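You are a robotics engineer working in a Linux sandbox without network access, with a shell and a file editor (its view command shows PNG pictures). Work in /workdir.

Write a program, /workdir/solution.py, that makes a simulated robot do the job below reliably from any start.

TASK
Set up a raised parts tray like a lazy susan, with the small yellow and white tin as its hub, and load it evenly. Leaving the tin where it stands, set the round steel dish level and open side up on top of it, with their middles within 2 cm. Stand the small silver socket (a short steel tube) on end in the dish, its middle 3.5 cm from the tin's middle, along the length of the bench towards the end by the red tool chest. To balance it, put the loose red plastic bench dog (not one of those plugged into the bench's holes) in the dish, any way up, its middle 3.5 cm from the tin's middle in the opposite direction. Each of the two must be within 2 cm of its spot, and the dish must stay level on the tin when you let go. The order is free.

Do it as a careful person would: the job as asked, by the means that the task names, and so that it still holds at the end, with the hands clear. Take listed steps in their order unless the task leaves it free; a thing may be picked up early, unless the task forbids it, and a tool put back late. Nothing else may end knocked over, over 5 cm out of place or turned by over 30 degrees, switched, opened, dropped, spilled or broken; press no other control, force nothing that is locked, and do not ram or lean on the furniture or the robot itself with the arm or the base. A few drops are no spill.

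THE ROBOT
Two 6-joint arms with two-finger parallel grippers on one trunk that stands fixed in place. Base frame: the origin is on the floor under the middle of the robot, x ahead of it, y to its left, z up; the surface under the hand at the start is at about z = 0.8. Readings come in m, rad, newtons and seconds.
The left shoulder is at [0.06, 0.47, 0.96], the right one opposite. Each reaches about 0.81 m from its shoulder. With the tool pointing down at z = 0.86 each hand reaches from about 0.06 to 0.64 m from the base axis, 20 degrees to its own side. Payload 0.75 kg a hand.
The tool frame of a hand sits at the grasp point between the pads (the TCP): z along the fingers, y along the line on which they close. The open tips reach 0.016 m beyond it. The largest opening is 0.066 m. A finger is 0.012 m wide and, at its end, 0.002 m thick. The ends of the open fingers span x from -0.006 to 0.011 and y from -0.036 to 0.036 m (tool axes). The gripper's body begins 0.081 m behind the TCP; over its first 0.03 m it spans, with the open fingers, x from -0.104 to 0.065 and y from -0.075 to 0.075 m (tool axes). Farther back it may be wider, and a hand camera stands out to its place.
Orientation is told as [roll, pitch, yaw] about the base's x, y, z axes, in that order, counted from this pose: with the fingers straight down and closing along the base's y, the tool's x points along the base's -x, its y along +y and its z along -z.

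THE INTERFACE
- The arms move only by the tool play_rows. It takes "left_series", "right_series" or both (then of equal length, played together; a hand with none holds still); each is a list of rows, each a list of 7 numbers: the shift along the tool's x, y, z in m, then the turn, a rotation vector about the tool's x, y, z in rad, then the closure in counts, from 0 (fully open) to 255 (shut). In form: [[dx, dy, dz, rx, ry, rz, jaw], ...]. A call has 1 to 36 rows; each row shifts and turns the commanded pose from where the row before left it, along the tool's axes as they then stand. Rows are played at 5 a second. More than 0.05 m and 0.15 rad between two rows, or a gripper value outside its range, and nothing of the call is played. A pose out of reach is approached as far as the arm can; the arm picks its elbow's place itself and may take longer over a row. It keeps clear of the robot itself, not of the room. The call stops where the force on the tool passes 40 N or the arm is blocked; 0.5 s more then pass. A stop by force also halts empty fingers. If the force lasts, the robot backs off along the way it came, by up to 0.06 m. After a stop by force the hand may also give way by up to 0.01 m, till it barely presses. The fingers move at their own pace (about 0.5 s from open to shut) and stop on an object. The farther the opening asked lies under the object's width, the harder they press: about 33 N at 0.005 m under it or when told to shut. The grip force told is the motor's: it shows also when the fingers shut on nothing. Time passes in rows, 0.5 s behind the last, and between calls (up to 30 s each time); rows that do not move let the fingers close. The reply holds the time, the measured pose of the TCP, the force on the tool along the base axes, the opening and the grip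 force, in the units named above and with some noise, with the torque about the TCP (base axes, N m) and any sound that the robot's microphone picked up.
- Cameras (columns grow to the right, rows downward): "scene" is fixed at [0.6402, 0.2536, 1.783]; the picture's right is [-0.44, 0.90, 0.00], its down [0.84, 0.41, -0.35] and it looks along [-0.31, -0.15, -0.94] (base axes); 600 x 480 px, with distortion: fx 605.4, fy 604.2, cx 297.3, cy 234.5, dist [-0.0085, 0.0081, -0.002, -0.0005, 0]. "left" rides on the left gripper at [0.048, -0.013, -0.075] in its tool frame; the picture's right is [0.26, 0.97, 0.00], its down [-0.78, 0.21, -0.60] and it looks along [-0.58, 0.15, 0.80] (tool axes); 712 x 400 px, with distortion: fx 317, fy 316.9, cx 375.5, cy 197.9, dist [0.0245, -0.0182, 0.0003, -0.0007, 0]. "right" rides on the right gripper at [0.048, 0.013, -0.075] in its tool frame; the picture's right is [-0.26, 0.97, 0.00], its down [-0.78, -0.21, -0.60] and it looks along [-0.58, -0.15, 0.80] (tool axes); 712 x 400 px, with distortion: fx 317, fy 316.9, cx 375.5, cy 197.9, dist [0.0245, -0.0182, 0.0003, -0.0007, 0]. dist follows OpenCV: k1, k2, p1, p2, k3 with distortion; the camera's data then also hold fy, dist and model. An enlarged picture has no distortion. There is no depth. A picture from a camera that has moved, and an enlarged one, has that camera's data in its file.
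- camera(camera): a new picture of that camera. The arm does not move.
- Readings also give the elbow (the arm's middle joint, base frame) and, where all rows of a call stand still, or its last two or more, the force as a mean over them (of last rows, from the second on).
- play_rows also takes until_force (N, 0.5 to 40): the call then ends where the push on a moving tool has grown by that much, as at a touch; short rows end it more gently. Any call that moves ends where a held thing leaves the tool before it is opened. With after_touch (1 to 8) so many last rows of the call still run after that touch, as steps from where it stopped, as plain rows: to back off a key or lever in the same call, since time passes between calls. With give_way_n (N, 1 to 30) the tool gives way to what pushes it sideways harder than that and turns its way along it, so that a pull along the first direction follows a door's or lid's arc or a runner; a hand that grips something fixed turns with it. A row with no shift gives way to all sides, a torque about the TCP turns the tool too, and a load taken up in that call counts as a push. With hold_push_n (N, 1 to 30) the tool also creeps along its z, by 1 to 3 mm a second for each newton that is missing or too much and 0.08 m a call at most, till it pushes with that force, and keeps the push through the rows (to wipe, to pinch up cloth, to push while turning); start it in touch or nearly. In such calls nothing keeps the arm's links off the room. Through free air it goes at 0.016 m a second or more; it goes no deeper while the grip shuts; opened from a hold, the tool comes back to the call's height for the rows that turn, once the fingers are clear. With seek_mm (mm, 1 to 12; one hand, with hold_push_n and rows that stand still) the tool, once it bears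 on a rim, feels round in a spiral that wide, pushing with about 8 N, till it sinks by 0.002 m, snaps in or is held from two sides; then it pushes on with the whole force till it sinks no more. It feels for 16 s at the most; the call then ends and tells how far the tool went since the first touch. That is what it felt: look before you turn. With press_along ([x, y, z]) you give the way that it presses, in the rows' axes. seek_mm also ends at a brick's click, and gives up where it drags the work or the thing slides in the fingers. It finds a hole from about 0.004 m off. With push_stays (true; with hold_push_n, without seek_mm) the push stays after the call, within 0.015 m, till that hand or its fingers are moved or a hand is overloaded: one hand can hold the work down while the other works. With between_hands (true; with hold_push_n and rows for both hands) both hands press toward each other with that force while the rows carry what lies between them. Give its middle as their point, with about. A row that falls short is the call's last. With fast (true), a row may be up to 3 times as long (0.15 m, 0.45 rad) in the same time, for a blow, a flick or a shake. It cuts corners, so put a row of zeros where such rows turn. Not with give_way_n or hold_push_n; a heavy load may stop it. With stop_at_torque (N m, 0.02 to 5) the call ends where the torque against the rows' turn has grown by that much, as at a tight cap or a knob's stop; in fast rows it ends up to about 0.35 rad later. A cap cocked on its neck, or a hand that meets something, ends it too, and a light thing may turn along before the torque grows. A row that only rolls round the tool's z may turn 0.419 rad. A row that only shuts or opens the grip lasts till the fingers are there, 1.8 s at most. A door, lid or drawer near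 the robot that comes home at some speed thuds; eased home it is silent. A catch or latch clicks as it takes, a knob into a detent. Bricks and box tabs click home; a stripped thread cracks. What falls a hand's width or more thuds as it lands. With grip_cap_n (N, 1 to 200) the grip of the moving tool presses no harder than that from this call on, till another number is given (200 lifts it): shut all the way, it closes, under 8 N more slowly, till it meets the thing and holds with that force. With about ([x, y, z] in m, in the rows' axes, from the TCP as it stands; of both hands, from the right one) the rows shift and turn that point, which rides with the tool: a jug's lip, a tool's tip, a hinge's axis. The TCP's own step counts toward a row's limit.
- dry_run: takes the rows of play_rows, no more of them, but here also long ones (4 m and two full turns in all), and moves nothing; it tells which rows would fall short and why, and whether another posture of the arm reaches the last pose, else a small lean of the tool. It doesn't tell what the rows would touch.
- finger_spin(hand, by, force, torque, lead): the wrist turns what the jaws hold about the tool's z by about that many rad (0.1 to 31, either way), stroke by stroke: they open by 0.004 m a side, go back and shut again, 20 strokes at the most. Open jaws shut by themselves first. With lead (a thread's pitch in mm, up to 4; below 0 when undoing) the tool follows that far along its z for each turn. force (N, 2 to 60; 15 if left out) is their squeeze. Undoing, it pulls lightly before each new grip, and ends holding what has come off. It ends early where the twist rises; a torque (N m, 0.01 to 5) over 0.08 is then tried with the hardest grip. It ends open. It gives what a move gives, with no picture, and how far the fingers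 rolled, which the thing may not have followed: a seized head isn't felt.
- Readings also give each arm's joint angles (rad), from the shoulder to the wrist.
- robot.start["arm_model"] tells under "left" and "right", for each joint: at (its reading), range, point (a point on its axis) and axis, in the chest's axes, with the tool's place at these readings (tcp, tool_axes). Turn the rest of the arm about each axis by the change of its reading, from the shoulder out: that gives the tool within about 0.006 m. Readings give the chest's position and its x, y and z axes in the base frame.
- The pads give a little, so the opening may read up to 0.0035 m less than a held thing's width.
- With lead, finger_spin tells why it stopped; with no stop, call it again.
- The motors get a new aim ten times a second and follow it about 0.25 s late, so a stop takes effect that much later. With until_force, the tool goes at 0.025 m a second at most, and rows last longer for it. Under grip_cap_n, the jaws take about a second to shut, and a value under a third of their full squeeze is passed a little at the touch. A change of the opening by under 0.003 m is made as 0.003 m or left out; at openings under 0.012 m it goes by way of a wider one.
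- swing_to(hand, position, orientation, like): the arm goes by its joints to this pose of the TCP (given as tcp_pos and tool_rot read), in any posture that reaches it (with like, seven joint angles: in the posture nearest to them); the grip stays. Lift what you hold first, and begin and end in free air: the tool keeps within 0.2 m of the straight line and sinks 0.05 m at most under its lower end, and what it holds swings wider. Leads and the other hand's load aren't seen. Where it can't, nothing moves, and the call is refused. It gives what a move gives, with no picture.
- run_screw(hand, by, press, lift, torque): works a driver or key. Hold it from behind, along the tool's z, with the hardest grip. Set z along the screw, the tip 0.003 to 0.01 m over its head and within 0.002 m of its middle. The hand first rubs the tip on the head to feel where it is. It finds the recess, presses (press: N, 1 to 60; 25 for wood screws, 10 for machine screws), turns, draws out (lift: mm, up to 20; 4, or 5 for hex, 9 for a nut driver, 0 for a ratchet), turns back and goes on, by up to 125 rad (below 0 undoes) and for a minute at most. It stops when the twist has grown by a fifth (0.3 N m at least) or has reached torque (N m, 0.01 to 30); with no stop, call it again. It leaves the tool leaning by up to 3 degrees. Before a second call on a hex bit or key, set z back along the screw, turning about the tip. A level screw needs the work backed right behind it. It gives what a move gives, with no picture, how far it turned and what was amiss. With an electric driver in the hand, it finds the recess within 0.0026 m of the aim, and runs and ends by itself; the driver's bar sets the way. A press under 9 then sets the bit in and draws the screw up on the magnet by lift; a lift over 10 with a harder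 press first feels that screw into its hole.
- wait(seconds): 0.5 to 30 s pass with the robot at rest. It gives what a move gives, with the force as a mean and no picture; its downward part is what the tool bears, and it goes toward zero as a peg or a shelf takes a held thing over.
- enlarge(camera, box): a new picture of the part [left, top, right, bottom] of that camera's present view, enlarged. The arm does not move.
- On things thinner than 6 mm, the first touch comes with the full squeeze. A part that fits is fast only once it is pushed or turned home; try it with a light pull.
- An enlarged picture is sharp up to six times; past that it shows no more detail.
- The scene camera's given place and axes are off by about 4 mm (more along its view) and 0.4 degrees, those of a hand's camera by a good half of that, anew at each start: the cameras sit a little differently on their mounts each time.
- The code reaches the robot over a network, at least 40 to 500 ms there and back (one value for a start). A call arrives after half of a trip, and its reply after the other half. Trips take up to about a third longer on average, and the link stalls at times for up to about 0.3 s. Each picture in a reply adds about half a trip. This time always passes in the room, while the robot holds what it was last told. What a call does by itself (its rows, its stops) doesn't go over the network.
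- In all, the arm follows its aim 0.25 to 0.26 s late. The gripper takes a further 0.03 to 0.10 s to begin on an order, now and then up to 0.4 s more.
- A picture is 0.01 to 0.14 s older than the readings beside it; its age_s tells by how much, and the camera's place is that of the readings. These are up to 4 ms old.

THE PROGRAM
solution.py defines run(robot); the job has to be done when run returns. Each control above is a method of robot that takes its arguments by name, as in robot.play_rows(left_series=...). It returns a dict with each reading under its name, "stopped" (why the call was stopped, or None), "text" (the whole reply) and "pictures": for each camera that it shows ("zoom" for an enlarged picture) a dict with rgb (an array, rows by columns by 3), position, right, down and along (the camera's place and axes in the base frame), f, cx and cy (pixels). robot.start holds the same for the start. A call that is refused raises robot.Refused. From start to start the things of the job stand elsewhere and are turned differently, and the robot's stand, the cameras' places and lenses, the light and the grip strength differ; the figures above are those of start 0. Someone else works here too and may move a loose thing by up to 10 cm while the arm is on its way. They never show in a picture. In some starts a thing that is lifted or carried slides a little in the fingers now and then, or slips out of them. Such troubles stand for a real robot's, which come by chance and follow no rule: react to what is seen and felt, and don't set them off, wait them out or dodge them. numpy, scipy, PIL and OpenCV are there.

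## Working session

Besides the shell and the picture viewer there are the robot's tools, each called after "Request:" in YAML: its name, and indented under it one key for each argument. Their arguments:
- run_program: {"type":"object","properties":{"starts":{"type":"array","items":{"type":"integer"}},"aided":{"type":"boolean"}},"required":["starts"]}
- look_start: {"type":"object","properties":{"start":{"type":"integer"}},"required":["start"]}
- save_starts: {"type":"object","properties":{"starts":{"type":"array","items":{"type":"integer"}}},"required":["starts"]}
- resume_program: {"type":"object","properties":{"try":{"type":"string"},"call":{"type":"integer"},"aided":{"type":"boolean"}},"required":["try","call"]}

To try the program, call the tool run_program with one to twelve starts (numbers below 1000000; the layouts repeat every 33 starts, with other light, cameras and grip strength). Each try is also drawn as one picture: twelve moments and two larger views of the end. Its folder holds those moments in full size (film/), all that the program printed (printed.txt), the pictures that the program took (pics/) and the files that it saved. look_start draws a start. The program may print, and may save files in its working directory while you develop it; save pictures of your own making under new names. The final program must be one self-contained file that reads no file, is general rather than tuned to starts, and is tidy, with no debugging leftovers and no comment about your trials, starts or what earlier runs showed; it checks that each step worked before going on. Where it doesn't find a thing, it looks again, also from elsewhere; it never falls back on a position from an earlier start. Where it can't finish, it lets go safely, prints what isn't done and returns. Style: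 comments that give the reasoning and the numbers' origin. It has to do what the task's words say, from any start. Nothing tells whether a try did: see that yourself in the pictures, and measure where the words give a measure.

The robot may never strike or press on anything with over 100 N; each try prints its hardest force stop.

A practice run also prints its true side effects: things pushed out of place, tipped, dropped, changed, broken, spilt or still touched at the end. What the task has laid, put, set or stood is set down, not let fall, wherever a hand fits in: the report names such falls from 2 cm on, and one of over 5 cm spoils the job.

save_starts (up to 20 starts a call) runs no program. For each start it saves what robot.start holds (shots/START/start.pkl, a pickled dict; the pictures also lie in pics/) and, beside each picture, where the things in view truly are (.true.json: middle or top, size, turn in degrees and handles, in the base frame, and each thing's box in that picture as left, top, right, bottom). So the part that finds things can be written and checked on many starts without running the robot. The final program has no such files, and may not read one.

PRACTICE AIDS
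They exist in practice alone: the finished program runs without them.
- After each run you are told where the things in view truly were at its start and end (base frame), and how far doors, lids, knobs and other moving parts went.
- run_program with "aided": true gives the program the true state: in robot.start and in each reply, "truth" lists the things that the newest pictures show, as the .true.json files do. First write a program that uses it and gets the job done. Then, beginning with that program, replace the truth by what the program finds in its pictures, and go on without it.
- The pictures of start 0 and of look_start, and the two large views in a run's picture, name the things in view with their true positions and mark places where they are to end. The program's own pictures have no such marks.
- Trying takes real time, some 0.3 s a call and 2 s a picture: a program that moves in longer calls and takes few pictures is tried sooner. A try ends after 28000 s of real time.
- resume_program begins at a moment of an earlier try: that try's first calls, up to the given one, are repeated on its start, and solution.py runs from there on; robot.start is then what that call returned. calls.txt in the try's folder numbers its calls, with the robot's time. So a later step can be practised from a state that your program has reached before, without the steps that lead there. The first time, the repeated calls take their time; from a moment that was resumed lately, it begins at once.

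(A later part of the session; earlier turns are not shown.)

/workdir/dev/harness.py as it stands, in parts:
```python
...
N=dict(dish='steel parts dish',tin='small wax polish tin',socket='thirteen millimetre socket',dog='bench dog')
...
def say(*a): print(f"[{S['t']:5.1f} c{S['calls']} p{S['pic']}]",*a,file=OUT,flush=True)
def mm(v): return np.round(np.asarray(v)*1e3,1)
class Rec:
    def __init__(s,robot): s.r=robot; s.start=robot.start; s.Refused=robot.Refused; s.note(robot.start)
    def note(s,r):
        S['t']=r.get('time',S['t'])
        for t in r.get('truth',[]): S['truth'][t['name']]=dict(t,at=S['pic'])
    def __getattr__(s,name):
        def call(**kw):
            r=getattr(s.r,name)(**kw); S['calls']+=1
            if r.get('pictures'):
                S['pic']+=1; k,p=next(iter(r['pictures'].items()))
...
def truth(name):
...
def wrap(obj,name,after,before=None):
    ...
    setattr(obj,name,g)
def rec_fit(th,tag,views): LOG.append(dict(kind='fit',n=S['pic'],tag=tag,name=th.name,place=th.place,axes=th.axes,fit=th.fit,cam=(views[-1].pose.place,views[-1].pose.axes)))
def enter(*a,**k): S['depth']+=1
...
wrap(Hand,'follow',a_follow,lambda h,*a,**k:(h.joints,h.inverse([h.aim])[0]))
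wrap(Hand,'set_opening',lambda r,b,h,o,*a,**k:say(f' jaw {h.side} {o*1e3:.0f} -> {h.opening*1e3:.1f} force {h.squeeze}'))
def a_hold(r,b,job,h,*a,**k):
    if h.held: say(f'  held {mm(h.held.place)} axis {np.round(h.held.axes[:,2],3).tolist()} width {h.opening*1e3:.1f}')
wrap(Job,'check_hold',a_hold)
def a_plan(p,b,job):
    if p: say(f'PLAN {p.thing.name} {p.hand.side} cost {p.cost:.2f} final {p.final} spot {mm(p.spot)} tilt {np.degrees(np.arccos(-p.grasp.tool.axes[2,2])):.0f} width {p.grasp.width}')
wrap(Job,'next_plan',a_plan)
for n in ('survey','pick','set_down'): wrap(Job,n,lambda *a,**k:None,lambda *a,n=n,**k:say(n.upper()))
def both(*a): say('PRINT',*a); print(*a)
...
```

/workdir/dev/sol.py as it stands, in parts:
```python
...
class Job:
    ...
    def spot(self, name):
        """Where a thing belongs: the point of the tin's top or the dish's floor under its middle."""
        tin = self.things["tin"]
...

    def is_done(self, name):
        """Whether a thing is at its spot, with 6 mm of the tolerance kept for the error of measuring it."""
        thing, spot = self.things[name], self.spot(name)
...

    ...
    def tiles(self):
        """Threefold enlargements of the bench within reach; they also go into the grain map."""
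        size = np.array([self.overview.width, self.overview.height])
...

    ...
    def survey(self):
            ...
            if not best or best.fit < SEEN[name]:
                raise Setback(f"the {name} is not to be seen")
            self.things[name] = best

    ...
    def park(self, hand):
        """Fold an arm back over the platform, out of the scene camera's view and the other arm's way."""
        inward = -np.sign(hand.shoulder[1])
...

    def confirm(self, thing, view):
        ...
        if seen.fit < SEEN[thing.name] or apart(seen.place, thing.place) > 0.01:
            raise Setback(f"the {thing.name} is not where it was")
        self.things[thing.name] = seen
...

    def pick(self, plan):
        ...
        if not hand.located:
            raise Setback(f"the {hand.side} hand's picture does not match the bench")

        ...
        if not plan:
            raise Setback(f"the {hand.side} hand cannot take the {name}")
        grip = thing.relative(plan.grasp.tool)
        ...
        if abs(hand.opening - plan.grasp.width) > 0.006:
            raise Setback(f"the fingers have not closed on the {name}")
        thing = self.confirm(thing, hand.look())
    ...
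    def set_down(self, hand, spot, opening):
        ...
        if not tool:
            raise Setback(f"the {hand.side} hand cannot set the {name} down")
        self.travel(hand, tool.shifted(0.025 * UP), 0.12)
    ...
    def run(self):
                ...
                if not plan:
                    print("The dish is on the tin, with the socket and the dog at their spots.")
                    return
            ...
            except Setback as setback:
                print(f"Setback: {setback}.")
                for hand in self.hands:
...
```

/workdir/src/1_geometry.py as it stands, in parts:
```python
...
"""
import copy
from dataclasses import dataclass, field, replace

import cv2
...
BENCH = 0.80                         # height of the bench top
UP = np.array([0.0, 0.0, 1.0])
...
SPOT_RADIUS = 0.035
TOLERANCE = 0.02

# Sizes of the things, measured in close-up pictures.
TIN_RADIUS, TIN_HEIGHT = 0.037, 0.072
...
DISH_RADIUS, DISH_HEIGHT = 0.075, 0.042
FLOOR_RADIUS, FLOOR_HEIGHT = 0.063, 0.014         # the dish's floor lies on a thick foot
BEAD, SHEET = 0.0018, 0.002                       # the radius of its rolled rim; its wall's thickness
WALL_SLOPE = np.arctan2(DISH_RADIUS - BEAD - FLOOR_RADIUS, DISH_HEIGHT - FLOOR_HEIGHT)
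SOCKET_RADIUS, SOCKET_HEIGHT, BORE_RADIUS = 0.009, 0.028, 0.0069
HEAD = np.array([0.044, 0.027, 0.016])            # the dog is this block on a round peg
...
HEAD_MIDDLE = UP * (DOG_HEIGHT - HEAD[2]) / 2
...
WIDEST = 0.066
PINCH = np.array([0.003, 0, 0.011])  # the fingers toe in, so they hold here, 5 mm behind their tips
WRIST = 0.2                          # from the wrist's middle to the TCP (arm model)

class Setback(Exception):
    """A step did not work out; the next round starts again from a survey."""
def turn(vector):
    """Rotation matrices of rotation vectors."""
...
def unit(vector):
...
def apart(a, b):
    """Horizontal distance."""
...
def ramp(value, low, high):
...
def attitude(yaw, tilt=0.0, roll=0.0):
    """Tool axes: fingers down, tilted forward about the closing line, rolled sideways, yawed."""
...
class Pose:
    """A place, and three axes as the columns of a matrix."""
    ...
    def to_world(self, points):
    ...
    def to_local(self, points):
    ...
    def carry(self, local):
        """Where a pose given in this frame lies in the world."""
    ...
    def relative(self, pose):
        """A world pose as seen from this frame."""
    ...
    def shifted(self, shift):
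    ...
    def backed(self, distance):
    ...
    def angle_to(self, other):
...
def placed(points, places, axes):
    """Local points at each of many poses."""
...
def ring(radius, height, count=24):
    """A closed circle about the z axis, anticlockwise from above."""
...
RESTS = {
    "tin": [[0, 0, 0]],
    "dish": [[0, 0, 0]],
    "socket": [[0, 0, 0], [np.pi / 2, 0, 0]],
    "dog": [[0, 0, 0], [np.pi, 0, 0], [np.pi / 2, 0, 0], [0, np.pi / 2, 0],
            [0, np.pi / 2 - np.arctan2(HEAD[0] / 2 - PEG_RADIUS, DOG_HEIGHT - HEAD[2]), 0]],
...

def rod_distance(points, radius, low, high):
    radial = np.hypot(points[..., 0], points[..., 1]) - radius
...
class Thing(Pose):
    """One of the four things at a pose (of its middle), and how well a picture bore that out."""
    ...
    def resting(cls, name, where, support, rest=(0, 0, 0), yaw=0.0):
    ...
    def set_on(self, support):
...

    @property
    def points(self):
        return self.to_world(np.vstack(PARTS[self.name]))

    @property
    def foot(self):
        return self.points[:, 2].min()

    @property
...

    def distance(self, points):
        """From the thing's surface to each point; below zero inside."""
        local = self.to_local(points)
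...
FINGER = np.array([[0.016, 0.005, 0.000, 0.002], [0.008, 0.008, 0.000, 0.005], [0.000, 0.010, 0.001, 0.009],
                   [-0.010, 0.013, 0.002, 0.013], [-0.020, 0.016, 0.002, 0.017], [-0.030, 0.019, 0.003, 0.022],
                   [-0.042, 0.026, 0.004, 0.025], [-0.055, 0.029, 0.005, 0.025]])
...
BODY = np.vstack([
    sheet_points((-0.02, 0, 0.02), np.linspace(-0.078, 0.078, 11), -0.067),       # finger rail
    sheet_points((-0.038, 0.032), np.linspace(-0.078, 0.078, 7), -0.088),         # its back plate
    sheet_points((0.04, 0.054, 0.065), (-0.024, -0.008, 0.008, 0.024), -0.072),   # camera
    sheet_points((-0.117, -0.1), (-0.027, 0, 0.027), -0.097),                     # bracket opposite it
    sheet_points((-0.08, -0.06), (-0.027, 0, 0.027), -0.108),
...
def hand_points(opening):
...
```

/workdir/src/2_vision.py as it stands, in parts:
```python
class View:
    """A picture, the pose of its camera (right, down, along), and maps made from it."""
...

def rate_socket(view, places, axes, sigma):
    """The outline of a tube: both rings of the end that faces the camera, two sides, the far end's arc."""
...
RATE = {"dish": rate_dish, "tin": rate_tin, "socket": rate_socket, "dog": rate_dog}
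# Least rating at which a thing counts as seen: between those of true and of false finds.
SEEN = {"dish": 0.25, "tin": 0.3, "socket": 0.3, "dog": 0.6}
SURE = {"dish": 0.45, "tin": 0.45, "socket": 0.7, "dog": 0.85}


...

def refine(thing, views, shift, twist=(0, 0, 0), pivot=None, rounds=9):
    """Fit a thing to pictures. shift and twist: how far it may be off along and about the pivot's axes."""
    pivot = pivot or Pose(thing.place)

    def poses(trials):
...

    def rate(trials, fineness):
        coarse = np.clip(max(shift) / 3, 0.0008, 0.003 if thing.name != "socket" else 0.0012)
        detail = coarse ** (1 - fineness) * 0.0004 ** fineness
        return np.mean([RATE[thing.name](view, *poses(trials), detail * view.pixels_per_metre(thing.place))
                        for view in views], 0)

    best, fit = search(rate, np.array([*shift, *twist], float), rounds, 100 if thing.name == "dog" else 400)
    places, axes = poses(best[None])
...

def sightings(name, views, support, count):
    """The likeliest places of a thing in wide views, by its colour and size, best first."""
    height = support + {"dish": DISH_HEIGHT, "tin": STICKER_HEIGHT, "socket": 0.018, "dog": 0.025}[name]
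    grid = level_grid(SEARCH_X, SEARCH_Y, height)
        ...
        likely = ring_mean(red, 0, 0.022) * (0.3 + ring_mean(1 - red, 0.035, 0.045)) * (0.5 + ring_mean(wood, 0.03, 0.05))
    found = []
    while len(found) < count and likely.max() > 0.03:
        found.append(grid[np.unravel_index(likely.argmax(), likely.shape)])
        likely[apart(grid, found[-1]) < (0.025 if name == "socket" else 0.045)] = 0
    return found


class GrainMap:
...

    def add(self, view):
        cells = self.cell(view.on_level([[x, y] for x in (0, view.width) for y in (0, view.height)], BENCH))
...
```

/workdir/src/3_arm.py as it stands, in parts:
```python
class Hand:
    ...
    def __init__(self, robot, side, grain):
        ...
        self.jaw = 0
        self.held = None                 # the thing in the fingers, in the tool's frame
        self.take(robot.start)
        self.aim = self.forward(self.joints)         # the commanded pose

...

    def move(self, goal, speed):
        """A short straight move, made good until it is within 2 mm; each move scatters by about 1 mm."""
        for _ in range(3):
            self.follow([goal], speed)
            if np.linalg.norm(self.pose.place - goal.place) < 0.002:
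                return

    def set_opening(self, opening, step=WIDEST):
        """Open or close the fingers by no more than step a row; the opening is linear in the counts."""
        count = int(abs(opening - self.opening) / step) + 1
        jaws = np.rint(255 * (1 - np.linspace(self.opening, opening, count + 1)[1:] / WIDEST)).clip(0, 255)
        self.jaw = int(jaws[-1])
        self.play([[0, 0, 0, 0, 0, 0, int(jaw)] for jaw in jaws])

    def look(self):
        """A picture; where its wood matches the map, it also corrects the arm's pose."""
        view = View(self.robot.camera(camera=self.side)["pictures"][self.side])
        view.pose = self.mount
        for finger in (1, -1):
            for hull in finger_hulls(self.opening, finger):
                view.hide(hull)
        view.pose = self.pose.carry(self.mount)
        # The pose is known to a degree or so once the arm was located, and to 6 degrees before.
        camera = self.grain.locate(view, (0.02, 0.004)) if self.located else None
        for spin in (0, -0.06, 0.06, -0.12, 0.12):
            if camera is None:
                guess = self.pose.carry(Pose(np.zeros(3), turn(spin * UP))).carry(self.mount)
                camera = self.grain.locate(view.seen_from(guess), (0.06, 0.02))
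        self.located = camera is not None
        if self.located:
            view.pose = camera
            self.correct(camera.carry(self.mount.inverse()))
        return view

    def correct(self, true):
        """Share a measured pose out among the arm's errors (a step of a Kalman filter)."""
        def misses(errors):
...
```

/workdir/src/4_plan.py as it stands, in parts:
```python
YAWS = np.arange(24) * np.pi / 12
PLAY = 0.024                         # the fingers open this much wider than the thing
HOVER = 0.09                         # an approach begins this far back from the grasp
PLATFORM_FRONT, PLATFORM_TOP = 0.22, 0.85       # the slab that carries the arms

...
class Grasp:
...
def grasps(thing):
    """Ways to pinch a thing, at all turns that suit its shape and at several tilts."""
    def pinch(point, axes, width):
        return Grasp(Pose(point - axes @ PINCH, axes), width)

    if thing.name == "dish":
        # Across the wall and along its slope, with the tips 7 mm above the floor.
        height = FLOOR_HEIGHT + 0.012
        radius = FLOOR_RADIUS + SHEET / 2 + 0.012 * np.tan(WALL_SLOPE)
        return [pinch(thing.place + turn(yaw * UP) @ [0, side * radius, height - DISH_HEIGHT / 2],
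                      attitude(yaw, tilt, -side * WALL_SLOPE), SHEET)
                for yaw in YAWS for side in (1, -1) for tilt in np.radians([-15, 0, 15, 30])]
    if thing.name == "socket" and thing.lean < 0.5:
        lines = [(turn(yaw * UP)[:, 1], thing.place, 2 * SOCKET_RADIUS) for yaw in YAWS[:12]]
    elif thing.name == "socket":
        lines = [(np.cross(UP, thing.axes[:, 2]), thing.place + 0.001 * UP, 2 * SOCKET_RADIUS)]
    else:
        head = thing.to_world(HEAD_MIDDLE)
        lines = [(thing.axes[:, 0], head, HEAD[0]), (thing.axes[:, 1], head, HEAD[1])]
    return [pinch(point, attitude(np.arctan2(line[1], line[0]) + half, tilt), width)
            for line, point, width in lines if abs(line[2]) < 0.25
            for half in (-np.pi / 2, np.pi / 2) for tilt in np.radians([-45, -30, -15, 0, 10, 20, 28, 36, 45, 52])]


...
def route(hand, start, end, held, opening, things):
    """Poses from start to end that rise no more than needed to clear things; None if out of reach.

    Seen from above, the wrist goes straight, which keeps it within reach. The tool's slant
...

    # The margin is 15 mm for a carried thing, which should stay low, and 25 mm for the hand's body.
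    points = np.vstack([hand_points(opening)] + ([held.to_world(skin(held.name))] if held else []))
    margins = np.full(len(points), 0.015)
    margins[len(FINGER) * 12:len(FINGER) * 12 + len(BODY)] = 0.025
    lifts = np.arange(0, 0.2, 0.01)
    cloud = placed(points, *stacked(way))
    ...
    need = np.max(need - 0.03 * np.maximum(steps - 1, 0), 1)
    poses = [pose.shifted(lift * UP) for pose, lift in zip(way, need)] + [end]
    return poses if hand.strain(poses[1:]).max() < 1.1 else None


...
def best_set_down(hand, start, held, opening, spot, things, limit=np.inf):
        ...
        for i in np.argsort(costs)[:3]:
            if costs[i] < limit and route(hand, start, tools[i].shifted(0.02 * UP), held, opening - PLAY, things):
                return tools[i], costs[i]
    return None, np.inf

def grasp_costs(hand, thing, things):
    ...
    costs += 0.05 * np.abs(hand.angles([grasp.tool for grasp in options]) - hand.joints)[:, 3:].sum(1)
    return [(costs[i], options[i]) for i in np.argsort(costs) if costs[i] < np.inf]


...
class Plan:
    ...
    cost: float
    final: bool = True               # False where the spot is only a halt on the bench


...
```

View /workdir/view/a.png

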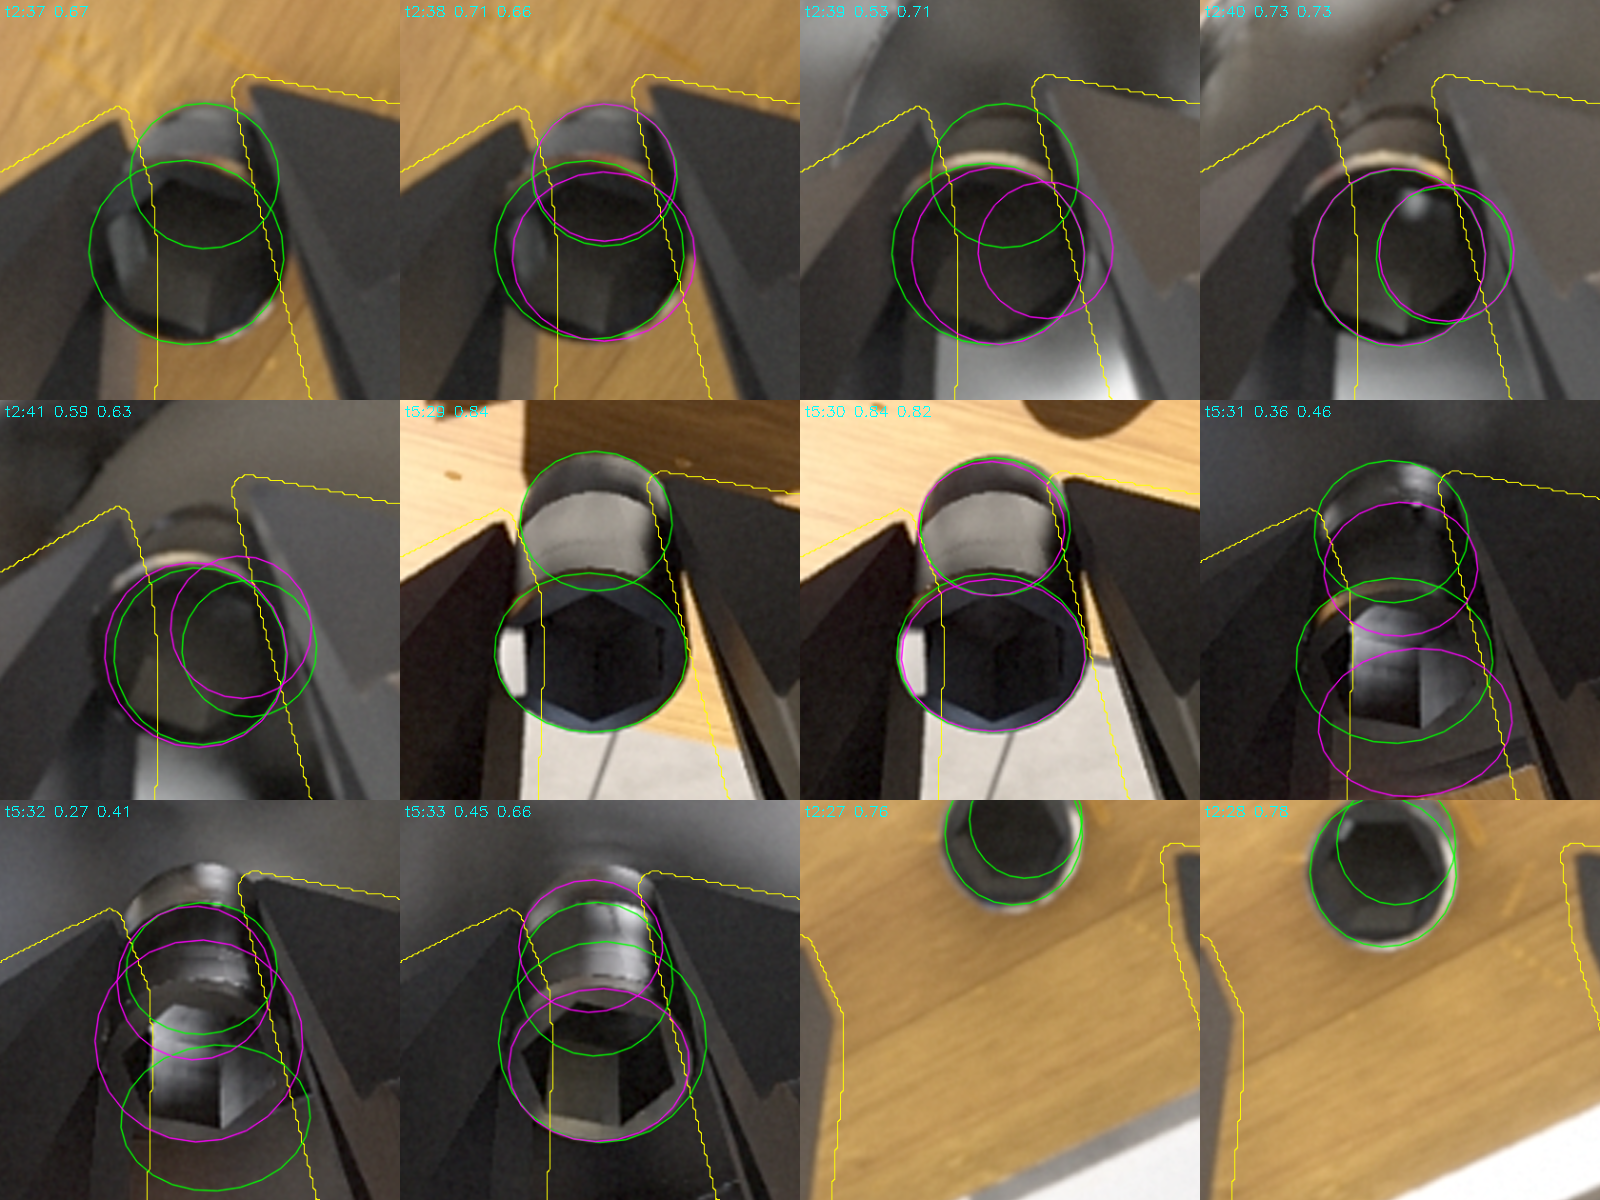

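```bash
cd /workdir && python - <<'EOF'
import re
def sub(path, old, new, count=1):
    s=open(path).read(); assert s.count(old)>=1, (path, old[:60]); open(path,'w').write(s.replace(old,new,count))

# ---- arm
sub('src/3_arm.py','''    def move(self, goal, speed):
        """A short straight move, made good until it is within 2 mm; each move scatters by about 1 mm."""
        for _ in range(3):
            self.follow([goal], speed)
            if np.linalg.norm(self.pose.place - goal.place) < 0.002:
                return

    def set_opening(self, opening, step=WIDEST):
        """Open or close the fingers by no more than step a row; the opening is linear in the counts."""
        count = int(abs(opening - self.opening) / step) + 1
        jaws = np.rint(255 * (1 - np.linspace(self.opening, opening, count + 1)[1:] / WIDEST)).clip(0, 255)
        self.jaw = int(jaws[-1])
        self.play([[0, 0, 0, 0, 0, 0, int(jaw)] for jaw in jaws])
''','''    def move(self, goal, speed):
        """A short straight move, made good until it is within 2.5 mm; each move scatters by about 1 mm."""
        for _ in range(3):
            self.follow([goal], speed)
            if np.linalg.norm(self.pose.place - goal.place) < 0.0025:
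                return

    def set_openings(self, *openings):
        """Put the fingers at these openings, one a row; the opening is linear in the counts.

        First the command goes to the middle of each dead band. At the band's edge a joint creeps
        on by half a millimetre a second, and a hand that presses down would drop as it opens.
        """
        self.sag = np.zeros(6)
        rows = self.rows_to(self.joints + self.dead_band(self.joints)[0])
        for opening in openings:
            self.jaw = int(np.clip(np.rint(255 * (1 - opening / WIDEST)), 0, 255))
            rows.append([0, 0, 0, 0, 0, 0, self.jaw])
        self.play(rows)

    def grip(self, width):
        """Close in 4 mm steps, so that the first finger to touch slides the thing over and does not tip it.

        The last 13 mm go in one step: small steps there leave a thin wall in a weak grip.
        """
        self.set_openings(*np.arange(self.opening - 0.004, max(width - 0.002, 0.013), -0.004), 0)

    def let_go(self):
        self.held = None
        self.set_openings(*self.opening + np.linspace(PLAY / 4, PLAY, 4))

    @property
    def grips(self):
        """Whether the fingers squeeze something; the thinnest thing, the dish's wall, reads 2 mm."""
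        return self.jaw == 255 and self.opening > 0.001
''')
sub('src/3_arm.py','''        self.held = None                 # the thing in the fingers, in the tool's frame
''','''        self.held = None                 # the thing in the fingers, in the tool's frame
        self.failures = []               # grasps that did not work out
''')
sub('src/1_geometry.py','''WRIST = 0.2   ''','''PLAY = 0.024                         # the fingers open this much wider than the thing
WRIST = 0.2   ''')
sub('src/4_plan.py','''PLAY = 0.024                         # the fingers open this much wider than the thing
''','')

# ---- plan
sub('src/4_plan.py','''    """Ways to pinch a thing, at all turns that suit its shape and at several tilts."""
    def pinch(point, axes, width):
        return Grasp(Pose(point - axes @ PINCH, axes), width)

    if thing.name == "dish":
        # Across the wall and along its slope, with the tips 7 mm above the floor.
        height = FLOOR_HEIGHT + 0.012
        radius = FLOOR_RADIUS + SHEET / 2 + 0.012 * np.tan(WALL_SLOPE)
        return [pinch(thing.place + turn(yaw * UP) @ [0, side * radius, height - DISH_HEIGHT / 2],
                      attitude(yaw, tilt, -side * WALL_SLOPE), SHEET)
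                for yaw in YAWS for side in (1, -1) for tilt in np.radians([-15, 0, 15, 30])]
    if thing.name == "socket" and thing.lean < 0.5:
        lines = [(turn(yaw * UP)[:, 1], thing.place, 2 * SOCKET_RADIUS) for yaw in YAWS[:12]]
    elif thing.name == "socket":
        lines = [(np.cross(UP, thing.axes[:, 2]), thing.place + 0.001 * UP, 2 * SOCKET_RADIUS)]
    else:
        head = thing.to_world(HEAD_MIDDLE)
        lines = [(thing.axes[:, 0], head, HEAD[0]), (thing.axes[:, 1], head, HEAD[1])]
    return [pinch(point, attitude(np.arctan2(line[1], line[0]) + half, tilt), width)
            for line, point, width in lines if abs(line[2]) < 0.25
            for half in (-np.pi / 2, np.pi / 2) for tilt in np.radians([-45, -30, -15, 0, 10, 20, 28, 36, 45, 52])]
''','''    """Ways to pinch a thing, at all turns that suit its shape and at several tilts.

    They are deep, so that a thing which slides a little is still held; but the pinch
    stays 10 mm, and so the tips 5 mm, over the surface below.
    """
    if thing.name == "dish":
        # Across the wall and along its slope.
        wall = np.array([0, FLOOR_RADIUS + SHEET / 2 + 0.01 * np.tan(WALL_SLOPE), FLOOR_HEIGHT + 0.01 - DISH_HEIGHT / 2])
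        pinches = [thing.carry(Pose(turn(yaw * UP) @ (wall * [1, side, 1]), attitude(yaw, tilt, -side * WALL_SLOPE)))
                   for yaw in YAWS for side in (1, -1) for tilt in np.radians([-15, 0, 15, 30])]
        return [Grasp(pinch.carry(Pose(-PINCH)), SHEET) for pinch in pinches]
    if thing.name == "dog":
        middle, lines = thing.to_world(HEAD_MIDDLE), zip(thing.axes.T[:2], HEAD[:2])
    else:
        across = turn(np.outer(YAWS[:12], UP))[:, 0] if thing.lean < 0.5 else [np.cross(UP, thing.axes[:, 2])]
        middle, lines = thing.place, [(line, 2 * SOCKET_RADIUS) for line in across]
    beyond = PINCH - UP * min(0.008, middle[2] - thing.foot - 0.01)
    return [Grasp(Pose(middle, attitude(np.arctan2(line[1], line[0]) + half, tilt)).carry(Pose(-beyond)), width)
            for line, width in lines if abs(line[2]) < 0.25
            for half in (-np.pi / 2, np.pi / 2) for tilt in np.radians([-45, -30, -15, 0, 10, 20, 28, 36, 45, 52])]
''')
sub('src/4_plan.py','''    """Poses from start to end that rise no more than needed to clear things; None if out of reach.
''','''    """Poses from start to end that rise no more than needed to clear things.
''')
sub('src/4_plan.py','''    # The margin is 15 mm for a carried thing, which should stay low, and 25 mm for the hand's body.
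    points = np.vstack([hand_points(opening)] + ([held.to_world(skin(held.name))] if held else []))
    margins = np.full(len(points), 0.015)
    margins[len(FINGER) * 12:len(FINGER) * 12 + len(BODY)] = 0.025
''','''    # The fingers keep 15 mm from everything, and the hand's body 25 mm.
    points = hand_points(opening)
    margins = np.where(np.arange(len(points)) < len(points) - len(BODY), 0.015, 0.025)
    if held:
        margins = np.r_[margins, np.full(len(skin(held.name)), CLEARANCE[held.name] - 0.001)]
        points = np.vstack([points, held.to_world(skin(held.name))])
''')
sub('src/4_plan.py','''    poses = [pose.shifted(lift * UP) for pose, lift in zip(way, need)] + [end]
    return poses if hand.strain(poses[1:]).max() < 1.1 else None
''','''    return [pose.shifted(lift * UP) for pose, lift in zip(way, need)] + [end]
''')
sub('src/4_plan.py','''            if costs[i] < limit and route(hand, start, tools[i].shifted(0.02 * UP), held, opening - PLAY, things):
                return tools[i], costs[i]
''','''            above = tools[i].shifted(CLEARANCE[held.name] * UP)
            if costs[i] < limit and hand.strain(route(hand, start, above, held, opening - PLAY, things)).max() < 1.1:
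                return tools[i], costs[i]
''')
sub('src/4_plan.py','''PLATFORM_FRONT, PLATFORM_TOP''','''# A carried thing stays low, but so far over all else that it may slide in the fingers and still pass.
CLEARANCE = {"dish": 0.045, "socket": 0.025, "dog": 0.025}
PLATFORM_FRONT, PLATFORM_TOP''')
sub('src/4_plan.py','''    return [(costs[i], options[i]) for i in np.argsort(costs) if costs[i] < np.inf]
''','''    for failure in hand.failures:        # what did not work is tried differently the next time
        if np.linalg.norm(failure.tool.place - thing.place) < 0.08:
            costs += [0.5 * ramp(failure.tool.angle_to(grasp.tool), 0.8, 0) for grasp in options]
    return [(costs[i], options[i]) for i in np.argsort(costs) if costs[i] < np.inf]
''')
sub('src/4_plan.py','''    final: bool = True               # False where the spot is only a halt on the bench
''','')
EOF
cat > src/5_job.py <<'EOF'
# The robot stands at the bench's long edge, and the red tool chest is at the end on its left.
TO_CHEST = np.array([0.0, 1.0, 0.0])
OFFSETS = {"dish": 0 * TO_CHEST, "socket": SPOT_RADIUS * TO_CHEST, "dog": -SPOT_RADIUS * TO_CHEST}
LOADS = ("socket", "dog")
HIGH = BENCH + 0.17                  # a TCP at this height passes over the loaded dish on the tin
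ROUNDS = 20                          # the job takes 4 to 7 when nothing goes wrong


class Survey:
    """Where the four things are, and the ways to find that out."""

    def __init__(self, robot):
        self.robot = robot
        self.overview = View(robot.start["pictures"]["scene"])
        self.grain = GrainMap()
        self.hands = [Hand(robot, side, self.grain) for side in ("left", "right")]
        self.things = {}                 # each thing as last seen
        self.close_ups = {}              # the picture in which it was last found
        self.random = np.random.default_rng(0)

    def others(self, name):
        return [thing for thing in self.things.values() if thing.name != name]

    def travel(self, hand, goal, speed=0.2):
        things = self.others(hand.held.name if hand.held else None)
        hand.follow(route(hand, hand.pose, goal, hand.held, hand.opening, things), speed)

    def park(self, hand):
        """Fold an arm back over the platform, out of the scene camera's view and the other arm's way."""
        inward = -np.sign(hand.shoulder[1])
        rest = Pose(hand.shoulder + [0, 0.25 * inward, 0.09], attitude(inward * np.pi / 2))
        if apart(hand.pose.place, rest.place) > 0.04:
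            if self.things or hand.pose.place[2] < HIGH:
                self.travel(hand, rest)
            hand.swing(rest)

    def enlarge(self, centre, factor):
        size = np.array([self.overview.width, self.overview.height])
        box = np.rint(size / factor)
        corner = np.clip(np.rint(centre - box / 2), 0, size - box)
        return View(self.robot.enlarge(camera="scene", box=[int(v) for v in (*corner, *corner + box)])["pictures"]["zoom"])

    def close_up(self, name, place):
        return self.enlarge(self.overview.project(place), 3.5 if name == "dish" else 6)

    def tiles(self):
        """Threefold enlargements of the bench within reach; they also go into the grain map."""
        size = np.array([self.overview.width, self.overview.height])
        views = []
        for i, j in np.ndindex(3, 3):
            pixels = (np.array(list(np.ndindex(5, 5))) / 4 + (i, j)) * size / 3
            x, y, _ = self.overview.on_level(pixels, BENCH).T
            if np.any((x > 0.28) & (x < 0.7) & (np.abs(y) < 0.65)):
                views.append(self.enlarge(pixels.mean(0), 2.9))
                self.grain.add(views[-1])
        return views

    def peer(self, place):
        """A hand's picture of a place from 0.2 m to one side, low enough to see under the raised dish.

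        The view is mostly along the bench, where there is wood to match; chance varies it from time to time.
        """
        tools = [Pose(turn(yaw * UP) @ [-0.2, 0, HIGH] + place * [1, 1, 0], attitude(yaw)) for yaw in YAWS]
        costs = np.array([hand.strain(tools) for hand in self.hands]) ** 2 + 0.5 * np.abs(np.cos(YAWS))
        side, index = np.unravel_index(np.argmin(costs + 0.15 * self.random.random(costs.shape)), costs.shape)
        hand = self.hands[side]
        hand.set_openings(WIDEST)
        self.travel(hand, tools[index])
        view = hand.look()
        self.park(hand)
        if hand.located:
            self.grain.add(view)
        return view

    def support_under(self, name, view, near):
        """The height of the surface that a thing seen towards near stands on."""
        below = self.things.get({"dish": "tin", "tin": None}.get(name, "dish"))
        if below:
            height = below.top if name == "dish" else below.foot + FLOOR_HEIGHT
            if apart(view.on_level(view.project(near), height + 0.02), below.place) < FLOOR_RADIUS:
                return height
        return BENCH

    def candidates(self, name, tiles, side_views):
        """Places where a thing may be, each with a picture of it, in stages of growing effort."""
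        def closely(places):
            return ((place, self.close_up(name, place)) for place in places)

        dish = self.things.get("dish")
        if name in self.things:
            yield closely([self.things[name].place])
        yield closely(sightings(name, tiles(), 5))
        if name == "socket" and dish:
            yield closely(sockets_in(dish, self.close_ups["dish"], 3))
        yield ((place, view) for view in side_views() for place in sightings(name, [view], 2))

    def find(self, name, tiles, side_views):
        best = None
        for stage in self.candidates(name, tiles, side_views):
            for place, view in stage:
                thing = fit_resting(name, [view], place, self.support_under(name, view, place), 0.005)
                if not best or thing.certainty > best.certainty:
                    best, self.close_ups[name] = thing, view
                if best.certainty > 1:
                    return best
        return best if best and best.certainty > 0 else None

    def check_tin(self):
        """Measure the tin under the dish, from the side; where it can't be made out, the last measure stands."""
        view = self.peer(self.things["dish"].place)
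        guesses = [self.things["tin"], Thing.resting("tin", self.things["dish"].place, BENCH)]
        tin = max((refine(guess, [view], (0.01, 0.01, 0), rate=rate_tin_foot) for guess in guesses), key=lambda tin: tin.fit)
        if tin.fit > 0.5:
            self.things["tin"] = tin

    def survey(self):
        """Find all four things afresh; one that is nowhere to be seen is forgotten."""
        tiles = functools.cache(self.tiles)
        side_views = functools.cache(lambda: [self.peer(np.array([0.45, y, BENCH])) for y in (-0.5, -0.17, 0.17, 0.5)])
        for name in ("dish", "tin") + LOADS:
            if name == "tin" and "dish" in self.things and self.things["dish"].foot > BENCH + 0.03:
                continue                 # it is under the dish
            thing = self.find(name, tiles, side_views)
            self.things.pop(name, None)
            if thing:
                self.things[name] = thing


class Job(Survey):
    def spot(self, name):
        """Where a thing belongs: the point of the tin's top or the dish's floor under its middle."""
        tin = self.things["tin"]
        return tin.place + OFFSETS[name] + UP * (TIN_HEIGHT / 2 + (name != "dish") * FLOOR_HEIGHT)

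    def is_done(self, name):
        """Whether a thing is at its spot, with 6 mm of the tolerance kept for the error of measuring it."""
        if name not in self.things or "tin" not in self.things:
            return False
        thing, spot = self.things[name], self.spot(name)
        return (apart(thing.place, spot) < TOLERANCE - 0.006 and abs(thing.foot - spot[2]) < 0.01
                and (name == "dog" or thing.lean < 0.1))

    def left_to_do(self):
        return [name for name in ("dish",) + LOADS if not self.is_done(name)]

    # Choosing the next move

    def raised_dish(self):
        return Thing.resting("dish", self.spot("dish"), self.spot("dish")[2])

    def free_spots(self, name, room, cost):
        """Spots on bare wood with this much room all round a thing, by rising cost and 7 cm apart."""
        radius = DISH_RADIUS if name == "dish" else 0.035
        spots = level_grid(np.arange(0.3, 0.53, 0.02), np.arange(-0.56, 0.57, 0.02), BENCH).reshape(-1, 3)
        keep = self.grain.is_wood(spots[:, None] + np.vstack([ring(r, 0) for r in np.linspace(0, radius, 4)])).mean(1) > 0.97
        for thing in self.others(name) + [self.raised_dish()] * (name != "dish" and "tin" in self.things):
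            keep &= apart(spots, thing.place) > radius + room + apart(thing.points, thing.place).max()
        chosen = []
        for spot in spots[keep][np.argsort(cost(spots[keep]))]:
            if all(apart(spot, other) > 0.07 for other in chosen):
                chosen.append(spot)
        return chosen

    def plan_for(self, name):
        """The next move that brings a thing towards its spot: straight there, or to a better place on the bench."""
        thing, spot = self.things[name], self.spot(name)
        later = self.others(name)
        hidden = False
        if name != "dish" and not self.is_done("dish"):
            dish = self.raised_dish()
            later = [dish if other.name == "dish" else other for other in later]
            hidden = apart(self.overview.on_level(self.overview.project(thing.place), dish.top), dish.place) < DISH_RADIUS + 0.03
        best = None if hidden else best_plan(self.hands, thing, spot, later)
        # Handling a thing once more counts as 1, and no way through the bench comes under 2.5 in all.
        least = best.cost if best else np.inf
        if least > 2.5:
            middle = np.mean([hand.shoulder for hand in self.hands], 0)
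            for halt in self.free_spots(name, 0.04, lambda spots: apart(spots, middle) + np.abs(spots[:, 1]))[:6]:
                first = best_plan(self.hands, thing, halt, self.others(name))
                second = first and best_plan(self.hands, Thing.resting(name, halt, BENCH), spot, later)
                if second and first.cost + second.cost + 1 < least:
                    best, least = first, first.cost + second.cost + 1
        return best

    def next_plan(self):
        """The dish first, but before it any load that has to change places on the bench."""
        to_do = self.left_to_do()
        for name in ("tin", "dish"):
            if name not in self.things:
                raise Setback(f"the {name} is not to be seen")
        for name in LOADS:
            plan = name in to_do and name in self.things and self.plan_for(name)
            if plan and ("dish" not in to_do or plan.spot[2] == BENCH):
                return plan
        plan = "dish" in to_do and self.plan_for("dish")
        if not plan:
            raise Setback(f"no hand can get at the {' or the '.join(to_do)}")
        return plan

    # Handling

    def confirm(self, thing, view):
        """Fit a resting thing to a new picture; it must still be where it was, and about as plain to see."""
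        twist = (0, 0, 0.08 if thing.name == "dog" or thing.lean > 0.5 else 0)
        seen = refine(thing, [view], (0.003, 0.003, 0), twist)
        if seen.fit < 0.65 * thing.fit or apart(seen.place, thing.place) > 0.01:
            raise Setback(f"the {thing.name} is not where it was")
        self.things[thing.name] = seen
        return seen

    def pick(self, plan):
        hand, name = plan.hand, plan.thing.name
        hand.failures.append(plan.grasp)             # until it has worked
        hand.set_openings(WIDEST)
        self.travel(hand, plan.grasp.tool.backed(HOVER))
        view = hand.look()
        if not hand.located:
            raise Setback(f"the {hand.side} hand's picture does not match the bench")

        # Seen from two sides, the way the thing rests is certain; and the arm's errors are now known.
        thing = fit_resting(name, [self.close_ups[name], view], plan.thing.place, plan.thing.foot, 0.003)
        thing = self.confirm(replace(thing, fit=max(thing.fit, 0.8 * plan.thing.fit)), view)
        hand.failures.pop()
        plan = best_plan([hand], thing, plan.spot, self.others(name)) or replace(plan, cost=np.inf)
        hand.failures.append(plan.grasp)
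        if plan.cost == np.inf:
            raise Setback(f"the {hand.side} hand cannot take the {name}")

        grip = thing.relative(plan.grasp.tool)
        hand.set_openings(plan.grasp.opening)
        self.travel(hand, plan.grasp.tool.backed(0.06), 0.1)
        for distance in (0.03, 0):
            thing = self.confirm(thing, hand.look())
            hand.move(thing.carry(grip).backed(distance), 0.05)
        thing = self.confirm(thing, hand.look())
        if np.linalg.norm(hand.pose.place - thing.carry(grip).place) > 0.003:
            hand.move(thing.carry(grip), 0.03)

        hand.grip(plan.grasp.width)
        if not hand.grips or abs(hand.opening - plan.grasp.width) > 0.006:
            raise Setback(f"the fingers have not closed on the {name}")
        # The fingers have slid it along their closing line, to the middle.
        held = hand.pose.relative(thing)
        hand.held = held.shifted(held.carry(grip).to_world(PINCH) * [0, -1, 0])
        hand.failures.pop()
        hand.follow([hand.pose.shifted(0.02 * UP)], 0.05)
        self.check_hold(hand)

    def check_hold(self, hand):
        """See that the thing is still held, and whether it has slid down or turned between the fingers.

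        The dark socket does not show well enough in the fingers for that; lowering it by touch allows for a slide.
        """
        name = hand.held.name
        if not hand.grips:
            raise Setback(f"the {name} has slipped out")
        views = [hand.look()]
        if name == "socket":
            return
        thing, pinch = hand.pose.carry(hand.held), hand.pose.carry(Pose(PINCH))
        if name == "dish":
            views.append(self.close_up(name, thing.place))
        still = refine(thing, views, (0.0008, 0.0008, 0.0008), (0.01, 0.01, 0.01), pinch, 6)
        down = unit(pinch.axes[:, 1] * pinch.axes[2, 1] - UP)         # along the pads
        droop = 0.08 if name == "dish" else 0.02
        slid = max((refine(thing.shifted(slide * down), views, (0.003, 0.001, 0.004), (droop, 0.1, 0.02), pinch, 12)
                    for slide in (0, 0.012)), key=lambda thing: thing.fit)
        hand.held = hand.pose.relative(slid if slid.fit > still.fit + 0.04 else still)

    def set_down(self, hand, spot):
        name = hand.held.name
        tool, _ = best_set_down(hand, hand.pose, hand.held, min(WIDEST, hand.opening + PLAY), spot, self.others(name))
        if not tool:
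            raise Setback(f"the {hand.side} hand cannot set the {name} down")

        # Halt at full height short of the spot, where a thing that has slid cannot strike the tin or the dish.
        way = route(hand, hand.pose, tool.shifted(CLEARANCE[name] * UP), hand.held, hand.opening, self.others(name))
        halt = max([0] + [i for i, pose in enumerate(way) if apart(pose.to_world(hand.held.place), spot) > 0.13])
        hand.follow(way[:halt + 1], 0.12)
        self.check_hold(hand)
        tool = min(set_downs(hand.held, spot, YAWS), key=tool.angle_to)
        self.travel(hand, tool.shifted(CLEARANCE[name] * UP), 0.1)
        self.check_hold(hand)
        tool = min(set_downs(hand.held, spot, YAWS), key=tool.angle_to)
        hand.move(tool.shifted(0.018 * UP), 0.04)
        hand.look()
        tool = min(set_downs(hand.held, spot, YAWS), key=tool.angle_to)

        # In free air the hand keeps within 3 mm of its aim; 4.5 mm behind it, the thing rests with a few newtons.
        for height in np.arange(0.014, -0.016, -0.003):
            hand.follow([tool.shifted(height * UP)], 0.02, learn=0)
            if hand.pose.place[2] > tool.place[2] + height + 0.0045:
                break
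        else:
            raise Setback(f"the {name} finds nothing to rest on")
        self.things[name] = hand.pose.carry(hand.held).set_on(spot[2])
        self.withdraw(hand)

    def withdraw(self, hand):
        """Let go of whatever rests between the fingers, and draw them back along their length."""
        if hand.grips:
            hand.let_go()
        if hand.pose.place[2] < HIGH:
            hand.follow([hand.pose.backed(distance) for distance in (0.01, 0.03, 0.06)], 0.06)

    def clear_hands(self):
        """Put a thing that is still held on the nearest free wood, and park both arms."""
        for hand in self.hands:
            if hand.held and hand.grips:
                name, place = hand.held.name, hand.pose.to_world(hand.held.place)
                spots = [spot for spot in self.free_spots(name, 0.02, lambda spots: apart(spots, place))[:8]
                         if best_set_down(hand, hand.pose, hand.held, hand.opening + PLAY, spot, self.others(name))[0]]
                self.set_down(hand, spots[0] if spots else self.things[name].place * [1, 1, 0] + BENCH * UP)
            hand.held = None
            if hand.pose.place[2] < BENCH + 0.13 or hand.grips:
                self.withdraw(hand)
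            self.park(hand)

    def run(self):
        for _ in range(ROUNDS):
            try:
                self.clear_hands()
                self.survey()
                if self.is_done("dish") and not self.tin_checked:
                    self.check_tin()
                    self.tin_checked = True
                if not self.left_to_do():
                    print("The dish is on the tin, with the socket and the dog at their spots.")
                    return
                plan = self.next_plan()
                self.tin_checked = plan.thing.name != "dish" and self.is_done("dish")
                self.pick(plan)
                self.set_down(plan.hand, plan.spot)
            except (Setback, self.robot.Refused) as setback:
                print(f"Setback: {setback}.")
        print(f"Not done: the {' and the '.join(self.left_to_do())}.")


def run(robot):
    Job(robot).run()
EOF
python - <<'EOF'
def sub(path, old, new, count=1):
    s=open(path).read(); assert s.count(old)>=1, (path, old[:60]); open(path,'w').write(s.replace(old,new,count))
import os; os.chdir('/workdir')
sub('src/5_job.py','''class Job(Survey):
''','''class Job(Survey):
    tin_checked = False                  # whether the tin was measured since the dish came onto it

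''')
sub('src/1_geometry.py','import copy\n','import copy\nimport functools\n')
sub('src/1_geometry.py','''    def distance(self, points):
        """From the thing's''','''    @property
    def certainty(self):
        """The fit on a scale from 0, the best that false finds reach, to 1, the least for a plain view."""
        low, high = FITS["socket in the dish" if self.name == "socket" and self.foot > BENCH + 0.005 else self.name]
        return (self.fit - low) / (high - low)

    def distance(self, points):
        """From the thing's''')
sub('src/1_geometry.py','''def rod_distance(''','''FITS = {"dish": (0.25, 0.45), "tin": (0.3, 0.45), "socket": (0.6, 0.75), "socket in the dish": (0.4, 0.5), "dog": (0.6, 0.75)}


def rod_distance(''')
sub('src/2_vision.py','''# Least rating at which a thing counts as seen: between those of true and of false finds.
SEEN = {"dish": 0.25, "tin": 0.3, "socket": 0.3, "dog": 0.6}
SURE = {"dish": 0.45, "tin": 0.45, "socket": 0.7, "dog": 0.85}
''','')
sub('src/2_vision.py','''def rate_socket(view''','''def rate_tin_foot(view, places, axes, sigma):
    """What shows of the tin under the dish: the near half of its foot, and 15 mm of each side."""
    side = unit(np.cross(UP, view.pose.place - places))
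    arc = np.roll(ring(TIN_RADIUS, -TIN_HEIGHT / 2, 60)[:-1], 14, 0)[:29]
    rise = np.outer(np.linspace(0.003, 0.015, 5), UP)
    outline = np.vstack([arc[0] + rise[::-1], arc, arc[-1] + rise])
    frame = np.stack([np.cross(side, UP), side, np.broadcast_to(UP, side.shape)], -1)
    return view.support(placed(outline, places, frame), sigma)[0]


def rate_socket(view''')
sub('src/2_vision.py','pivot=None, rounds=9):','pivot=None, rounds=9, rate=None):')
sub('src/2_vision.py','''    pivot = pivot or Pose(thing.place)
''','''    pivot, rate = pivot or Pose(thing.place), rate or RATE[thing.name]
''')
sub('src/2_vision.py','''    def rate(trials, fineness):
        coarse''','''    def mean_rate(trials, fineness):
        coarse''')
sub('src/2_vision.py','''np.mean([RATE[thing.name](view, *poses(trials), detail * view.pixels_per_metre(thing.place))
                        for view in views], 0)''','''np.mean([rate(view, *poses(trials), detail * view.pixels_per_metre(thing.place)) for view in views], 0)''')
sub('src/2_vision.py','best, fit = search(rate, np.array','best, fit = search(mean_rate, np.array')
sub('src/2_vision.py','def sightings(name, views, support, count):','def sightings(name, views, count):')
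sub('src/2_vision.py','height = support + {','height = BENCH + {')
sub('src/2_vision.py','''    found = []
    while len(found) < count and likely.max() > 0.03:
        found.append(grid[np.unravel_index(likely.argmax(), likely.shape)])
        likely[apart(grid, found[-1]) < (0.025 if name == "socket" else 0.045)] = 0
    return found
''','''    return peaks(likely, grid, count, 0.025 if name == "socket" else 0.045)


def sockets_in(dish, view, count):
    """The likeliest places of the socket on the dish's floor, where only its outline tells it."""
    offsets = np.arange(-FLOOR_RADIUS, FLOOR_RADIUS, 0.0015)
    grid = level_grid(dish.place[0] + offsets, dish.place[1] + offsets, dish.foot + FLOOR_HEIGHT + 0.012).reshape(-1, 3)
    grid = grid[apart(grid, dish.place) < FLOOR_RADIUS - 0.005]
    turns = [np.eye(3)] + [turn(yaw * UP) @ turn(RESTS["socket"][1]) for yaw in np.arange(8) * np.pi / 8]
    likely = np.max([rate_socket(view, grid, np.tile(axes, (len(grid), 1, 1)), 0.001 * view.pixels_per_metre(dish.place))
                     for axes in turns], 0)
    return peaks(likely, grid, count, 0.015)


def peaks(likely, grid, count, spacing):
    found = []
    while len(found) < count and likely.max() > 0.03:
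        found.append(grid[np.unravel_index(likely.argmax(), likely.shape)])
        likely[apart(grid, found[-1]) < spacing] = 0
    return found
''')
sub('src/2_vision.py','''    def add(self, view):''','''    def is_wood(self, places):
        return self.known[tuple(np.moveaxis(self.cell(places), -1, 0))]

    def add(self, view):''')

# ---- harness
sub('dev/harness.py',"wrap(Hand,'set_opening',lambda r,b,h,o,*a,**k:say(f' jaw {h.side} {o*1e3:.0f} -> {h.opening*1e3:.1f} force {h.squeeze}'))",
"wrap(Hand,'set_openings',lambda r,b,h,*o,**k:say(f' jaw {h.side} {o[-1]*1e3:.0f} -> {h.opening*1e3:.1f} force {h.squeeze} shift {mm(h.pose.place-b.place)}'),lambda h,*a,**k:h.pose)")
sub('dev/harness.py',"""    if h.held: say(f'  held {mm(h.held.place)} axis {np.round(h.held.axes[:,2],3).tolist()} width {h.opening*1e3:.1f}')""",
"""    if not h.held: return
    t=truth(h.held.name); o=''
    if t and 'off' in S:
        loc=h.pose.to_local(np.array(t['centre'])+S['off']); o=f"true {mm(loc)} err {mm(h.held.place-loc)} tilt {t['tilt']} foot {t['foot_top_z'][0]}"
    say(f'  HELD {h.held.name} {mm(h.held.place)} lean {np.degrees(h.pose.carry(h.held).lean):.0f} width {h.opening*1e3:.1f} |',o)
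def a_survey(r,b,job):
    if 'off' not in S and truth('tin') and 'tin' in job.things: S['off']=(job.things['tin'].place-truth('tin')['centre'])*[1,1,0]
    say('SURVEYED',' '.join(f"{t.name} {t.fit:.2f}"+(f" {mm(t.place-truth(t.name)['centre']-S['off'])}" if truth(t.name) and 'off' in S else f" at {mm(t.place)}") for t in job.things.values()))
wrap(Job,'survey',a_survey)
wrap(Job,'check_tin',lambda r,b,job:say('TIN moved',mm(job.things['tin'].place-b.place),f"fit {job.things['tin'].fit:.2f}",'err',mm(job.things['tin'].place-truth('tin')['centre']-S['off']) if 'off' in S else ''),lambda job:job.things['tin'])
wrap(Job,'withdraw',lambda *a:None,lambda job,h:h.held and say('RELEASE',h.held.name,f"foot over support {mm(h.pose.carry(h.held).foot-job.things[h.held.name].foot)}"))""")
sub('dev/harness.py'," final {p.final}","")
sub('dev/harness.py',"for n in ('survey','pick','set_down')","for n in ('pick','set_down','peer')")
sub('dev/harness.py',"""        for t in r.get('truth',[]): S['truth'][t['name']]=dict(t,at=S['pic'])""",
"""        for t in r.get('truth',[]):
            o=S['truth'].get(t['name']); held=[h.held.name for h in HANDS if h.held]
            if o and t['name'] in N.values() and t['name'] not in [N[n] for n in held] and (np.linalg.norm(np.array(t['centre'])-o['centre'])>0.004 or abs(t['tilt']-o['tilt'])>6):
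                say('MOVED',t['name'],o['centre'],'->',t['centre'],'tilt',t['tilt'],'since pic',o['at'])
            S['truth'][t['name']]=dict(t,at=S['pic'])""")
sub('dev/harness.py',"class Rec:","HANDS=[]\nclass Rec:")
sub('dev/harness.py',"def rec_fit(","wrap(Hand,'__init__',lambda r,b,h,*a:HANDS.append(h))\ndef rec_fit(")
EOF
cat > dev/brief.sh <<'EOF'
#!/bin/bash
for d in /workdir/runs/$1*; do echo "== $d"; grep -E 'SURVEYED|PLAN|HELD|TIN|RELEASE|PRINT|STOP|SOUND|MOVED|Error|located False' $d/trace.txt | sed 's/ pose .*//' | cut -c1-190; done
EOF
chmod +x dev/brief.sh; python dev/build.py stub; cat dev/t_plan.py
```

```text
import sys; sys.path.insert(0,'/workdir/dev')
from sol import *
import pickle,json,time
np.set_printoptions(precision=2,suppress=True,linewidth=160)
N=dict(dish='steel parts dish',tin='small wax polish tin',socket='thirteen millimetre socket',dog='bench dog')
class Fake:
    def __init__(s,start): s.start=start
def desc(h,t):
    q=h.angles([t])[0]; return f'tilt {np.degrees(np.arccos(-t.axes[2,2])):2.0f} spin {q[5]:+.1f} str {h.strain([t])[0]:.1f}'
for i in map(int,sys.argv[1:]):
    s=pickle.load(open(f'shots/{i}/start.pkl','rb')); T={}
    for c in('left','right','scene'): T.update({t['name']:t for t in json.load(open(f'shots/{i}/pics/000_{c}.true.json'))['things']})
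    th={k:Thing.resting(k,T[n]['centre'],BENCH,yaw=np.radians(T[n]['yaw'])) for k,n in N.items() if n in T}
    H=[Hand(Fake(s),h,None) for h in('left','right')]
    o=f'{i:2d}'; t0=time.time()
    for k in('dish','socket','dog'):
        if k not in th: continue
        spot=th['tin'].place*[1,1,0]+[0,{'dish':0,'socket':.035,'dog':-.035}[k],.872+(k!='dish')*FLOOR_HEIGHT]
        others=[t for n,t in th.items() if n!=k]
        p=best_plan(H,th[k],[spot],others)
        if p:
            tool,_=best_set_down(p.hand,p.grasp.tool.shifted(.02*UP),p.grasp.tool.relative(th[k]),p.grasp.opening,spot,others)
            o+=f' | {k} {p.hand.side[0]} {p.cost:.1f} {desc(p.hand,p.grasp.tool)} -> {desc(p.hand,tool)[8:]}'
        else: o+=f' | {k} NONE'
        th[k]=replace(th[k],place=spot).set_on(spot[2])
    print(o,f'{time.time()-t0:.0f}s')
```

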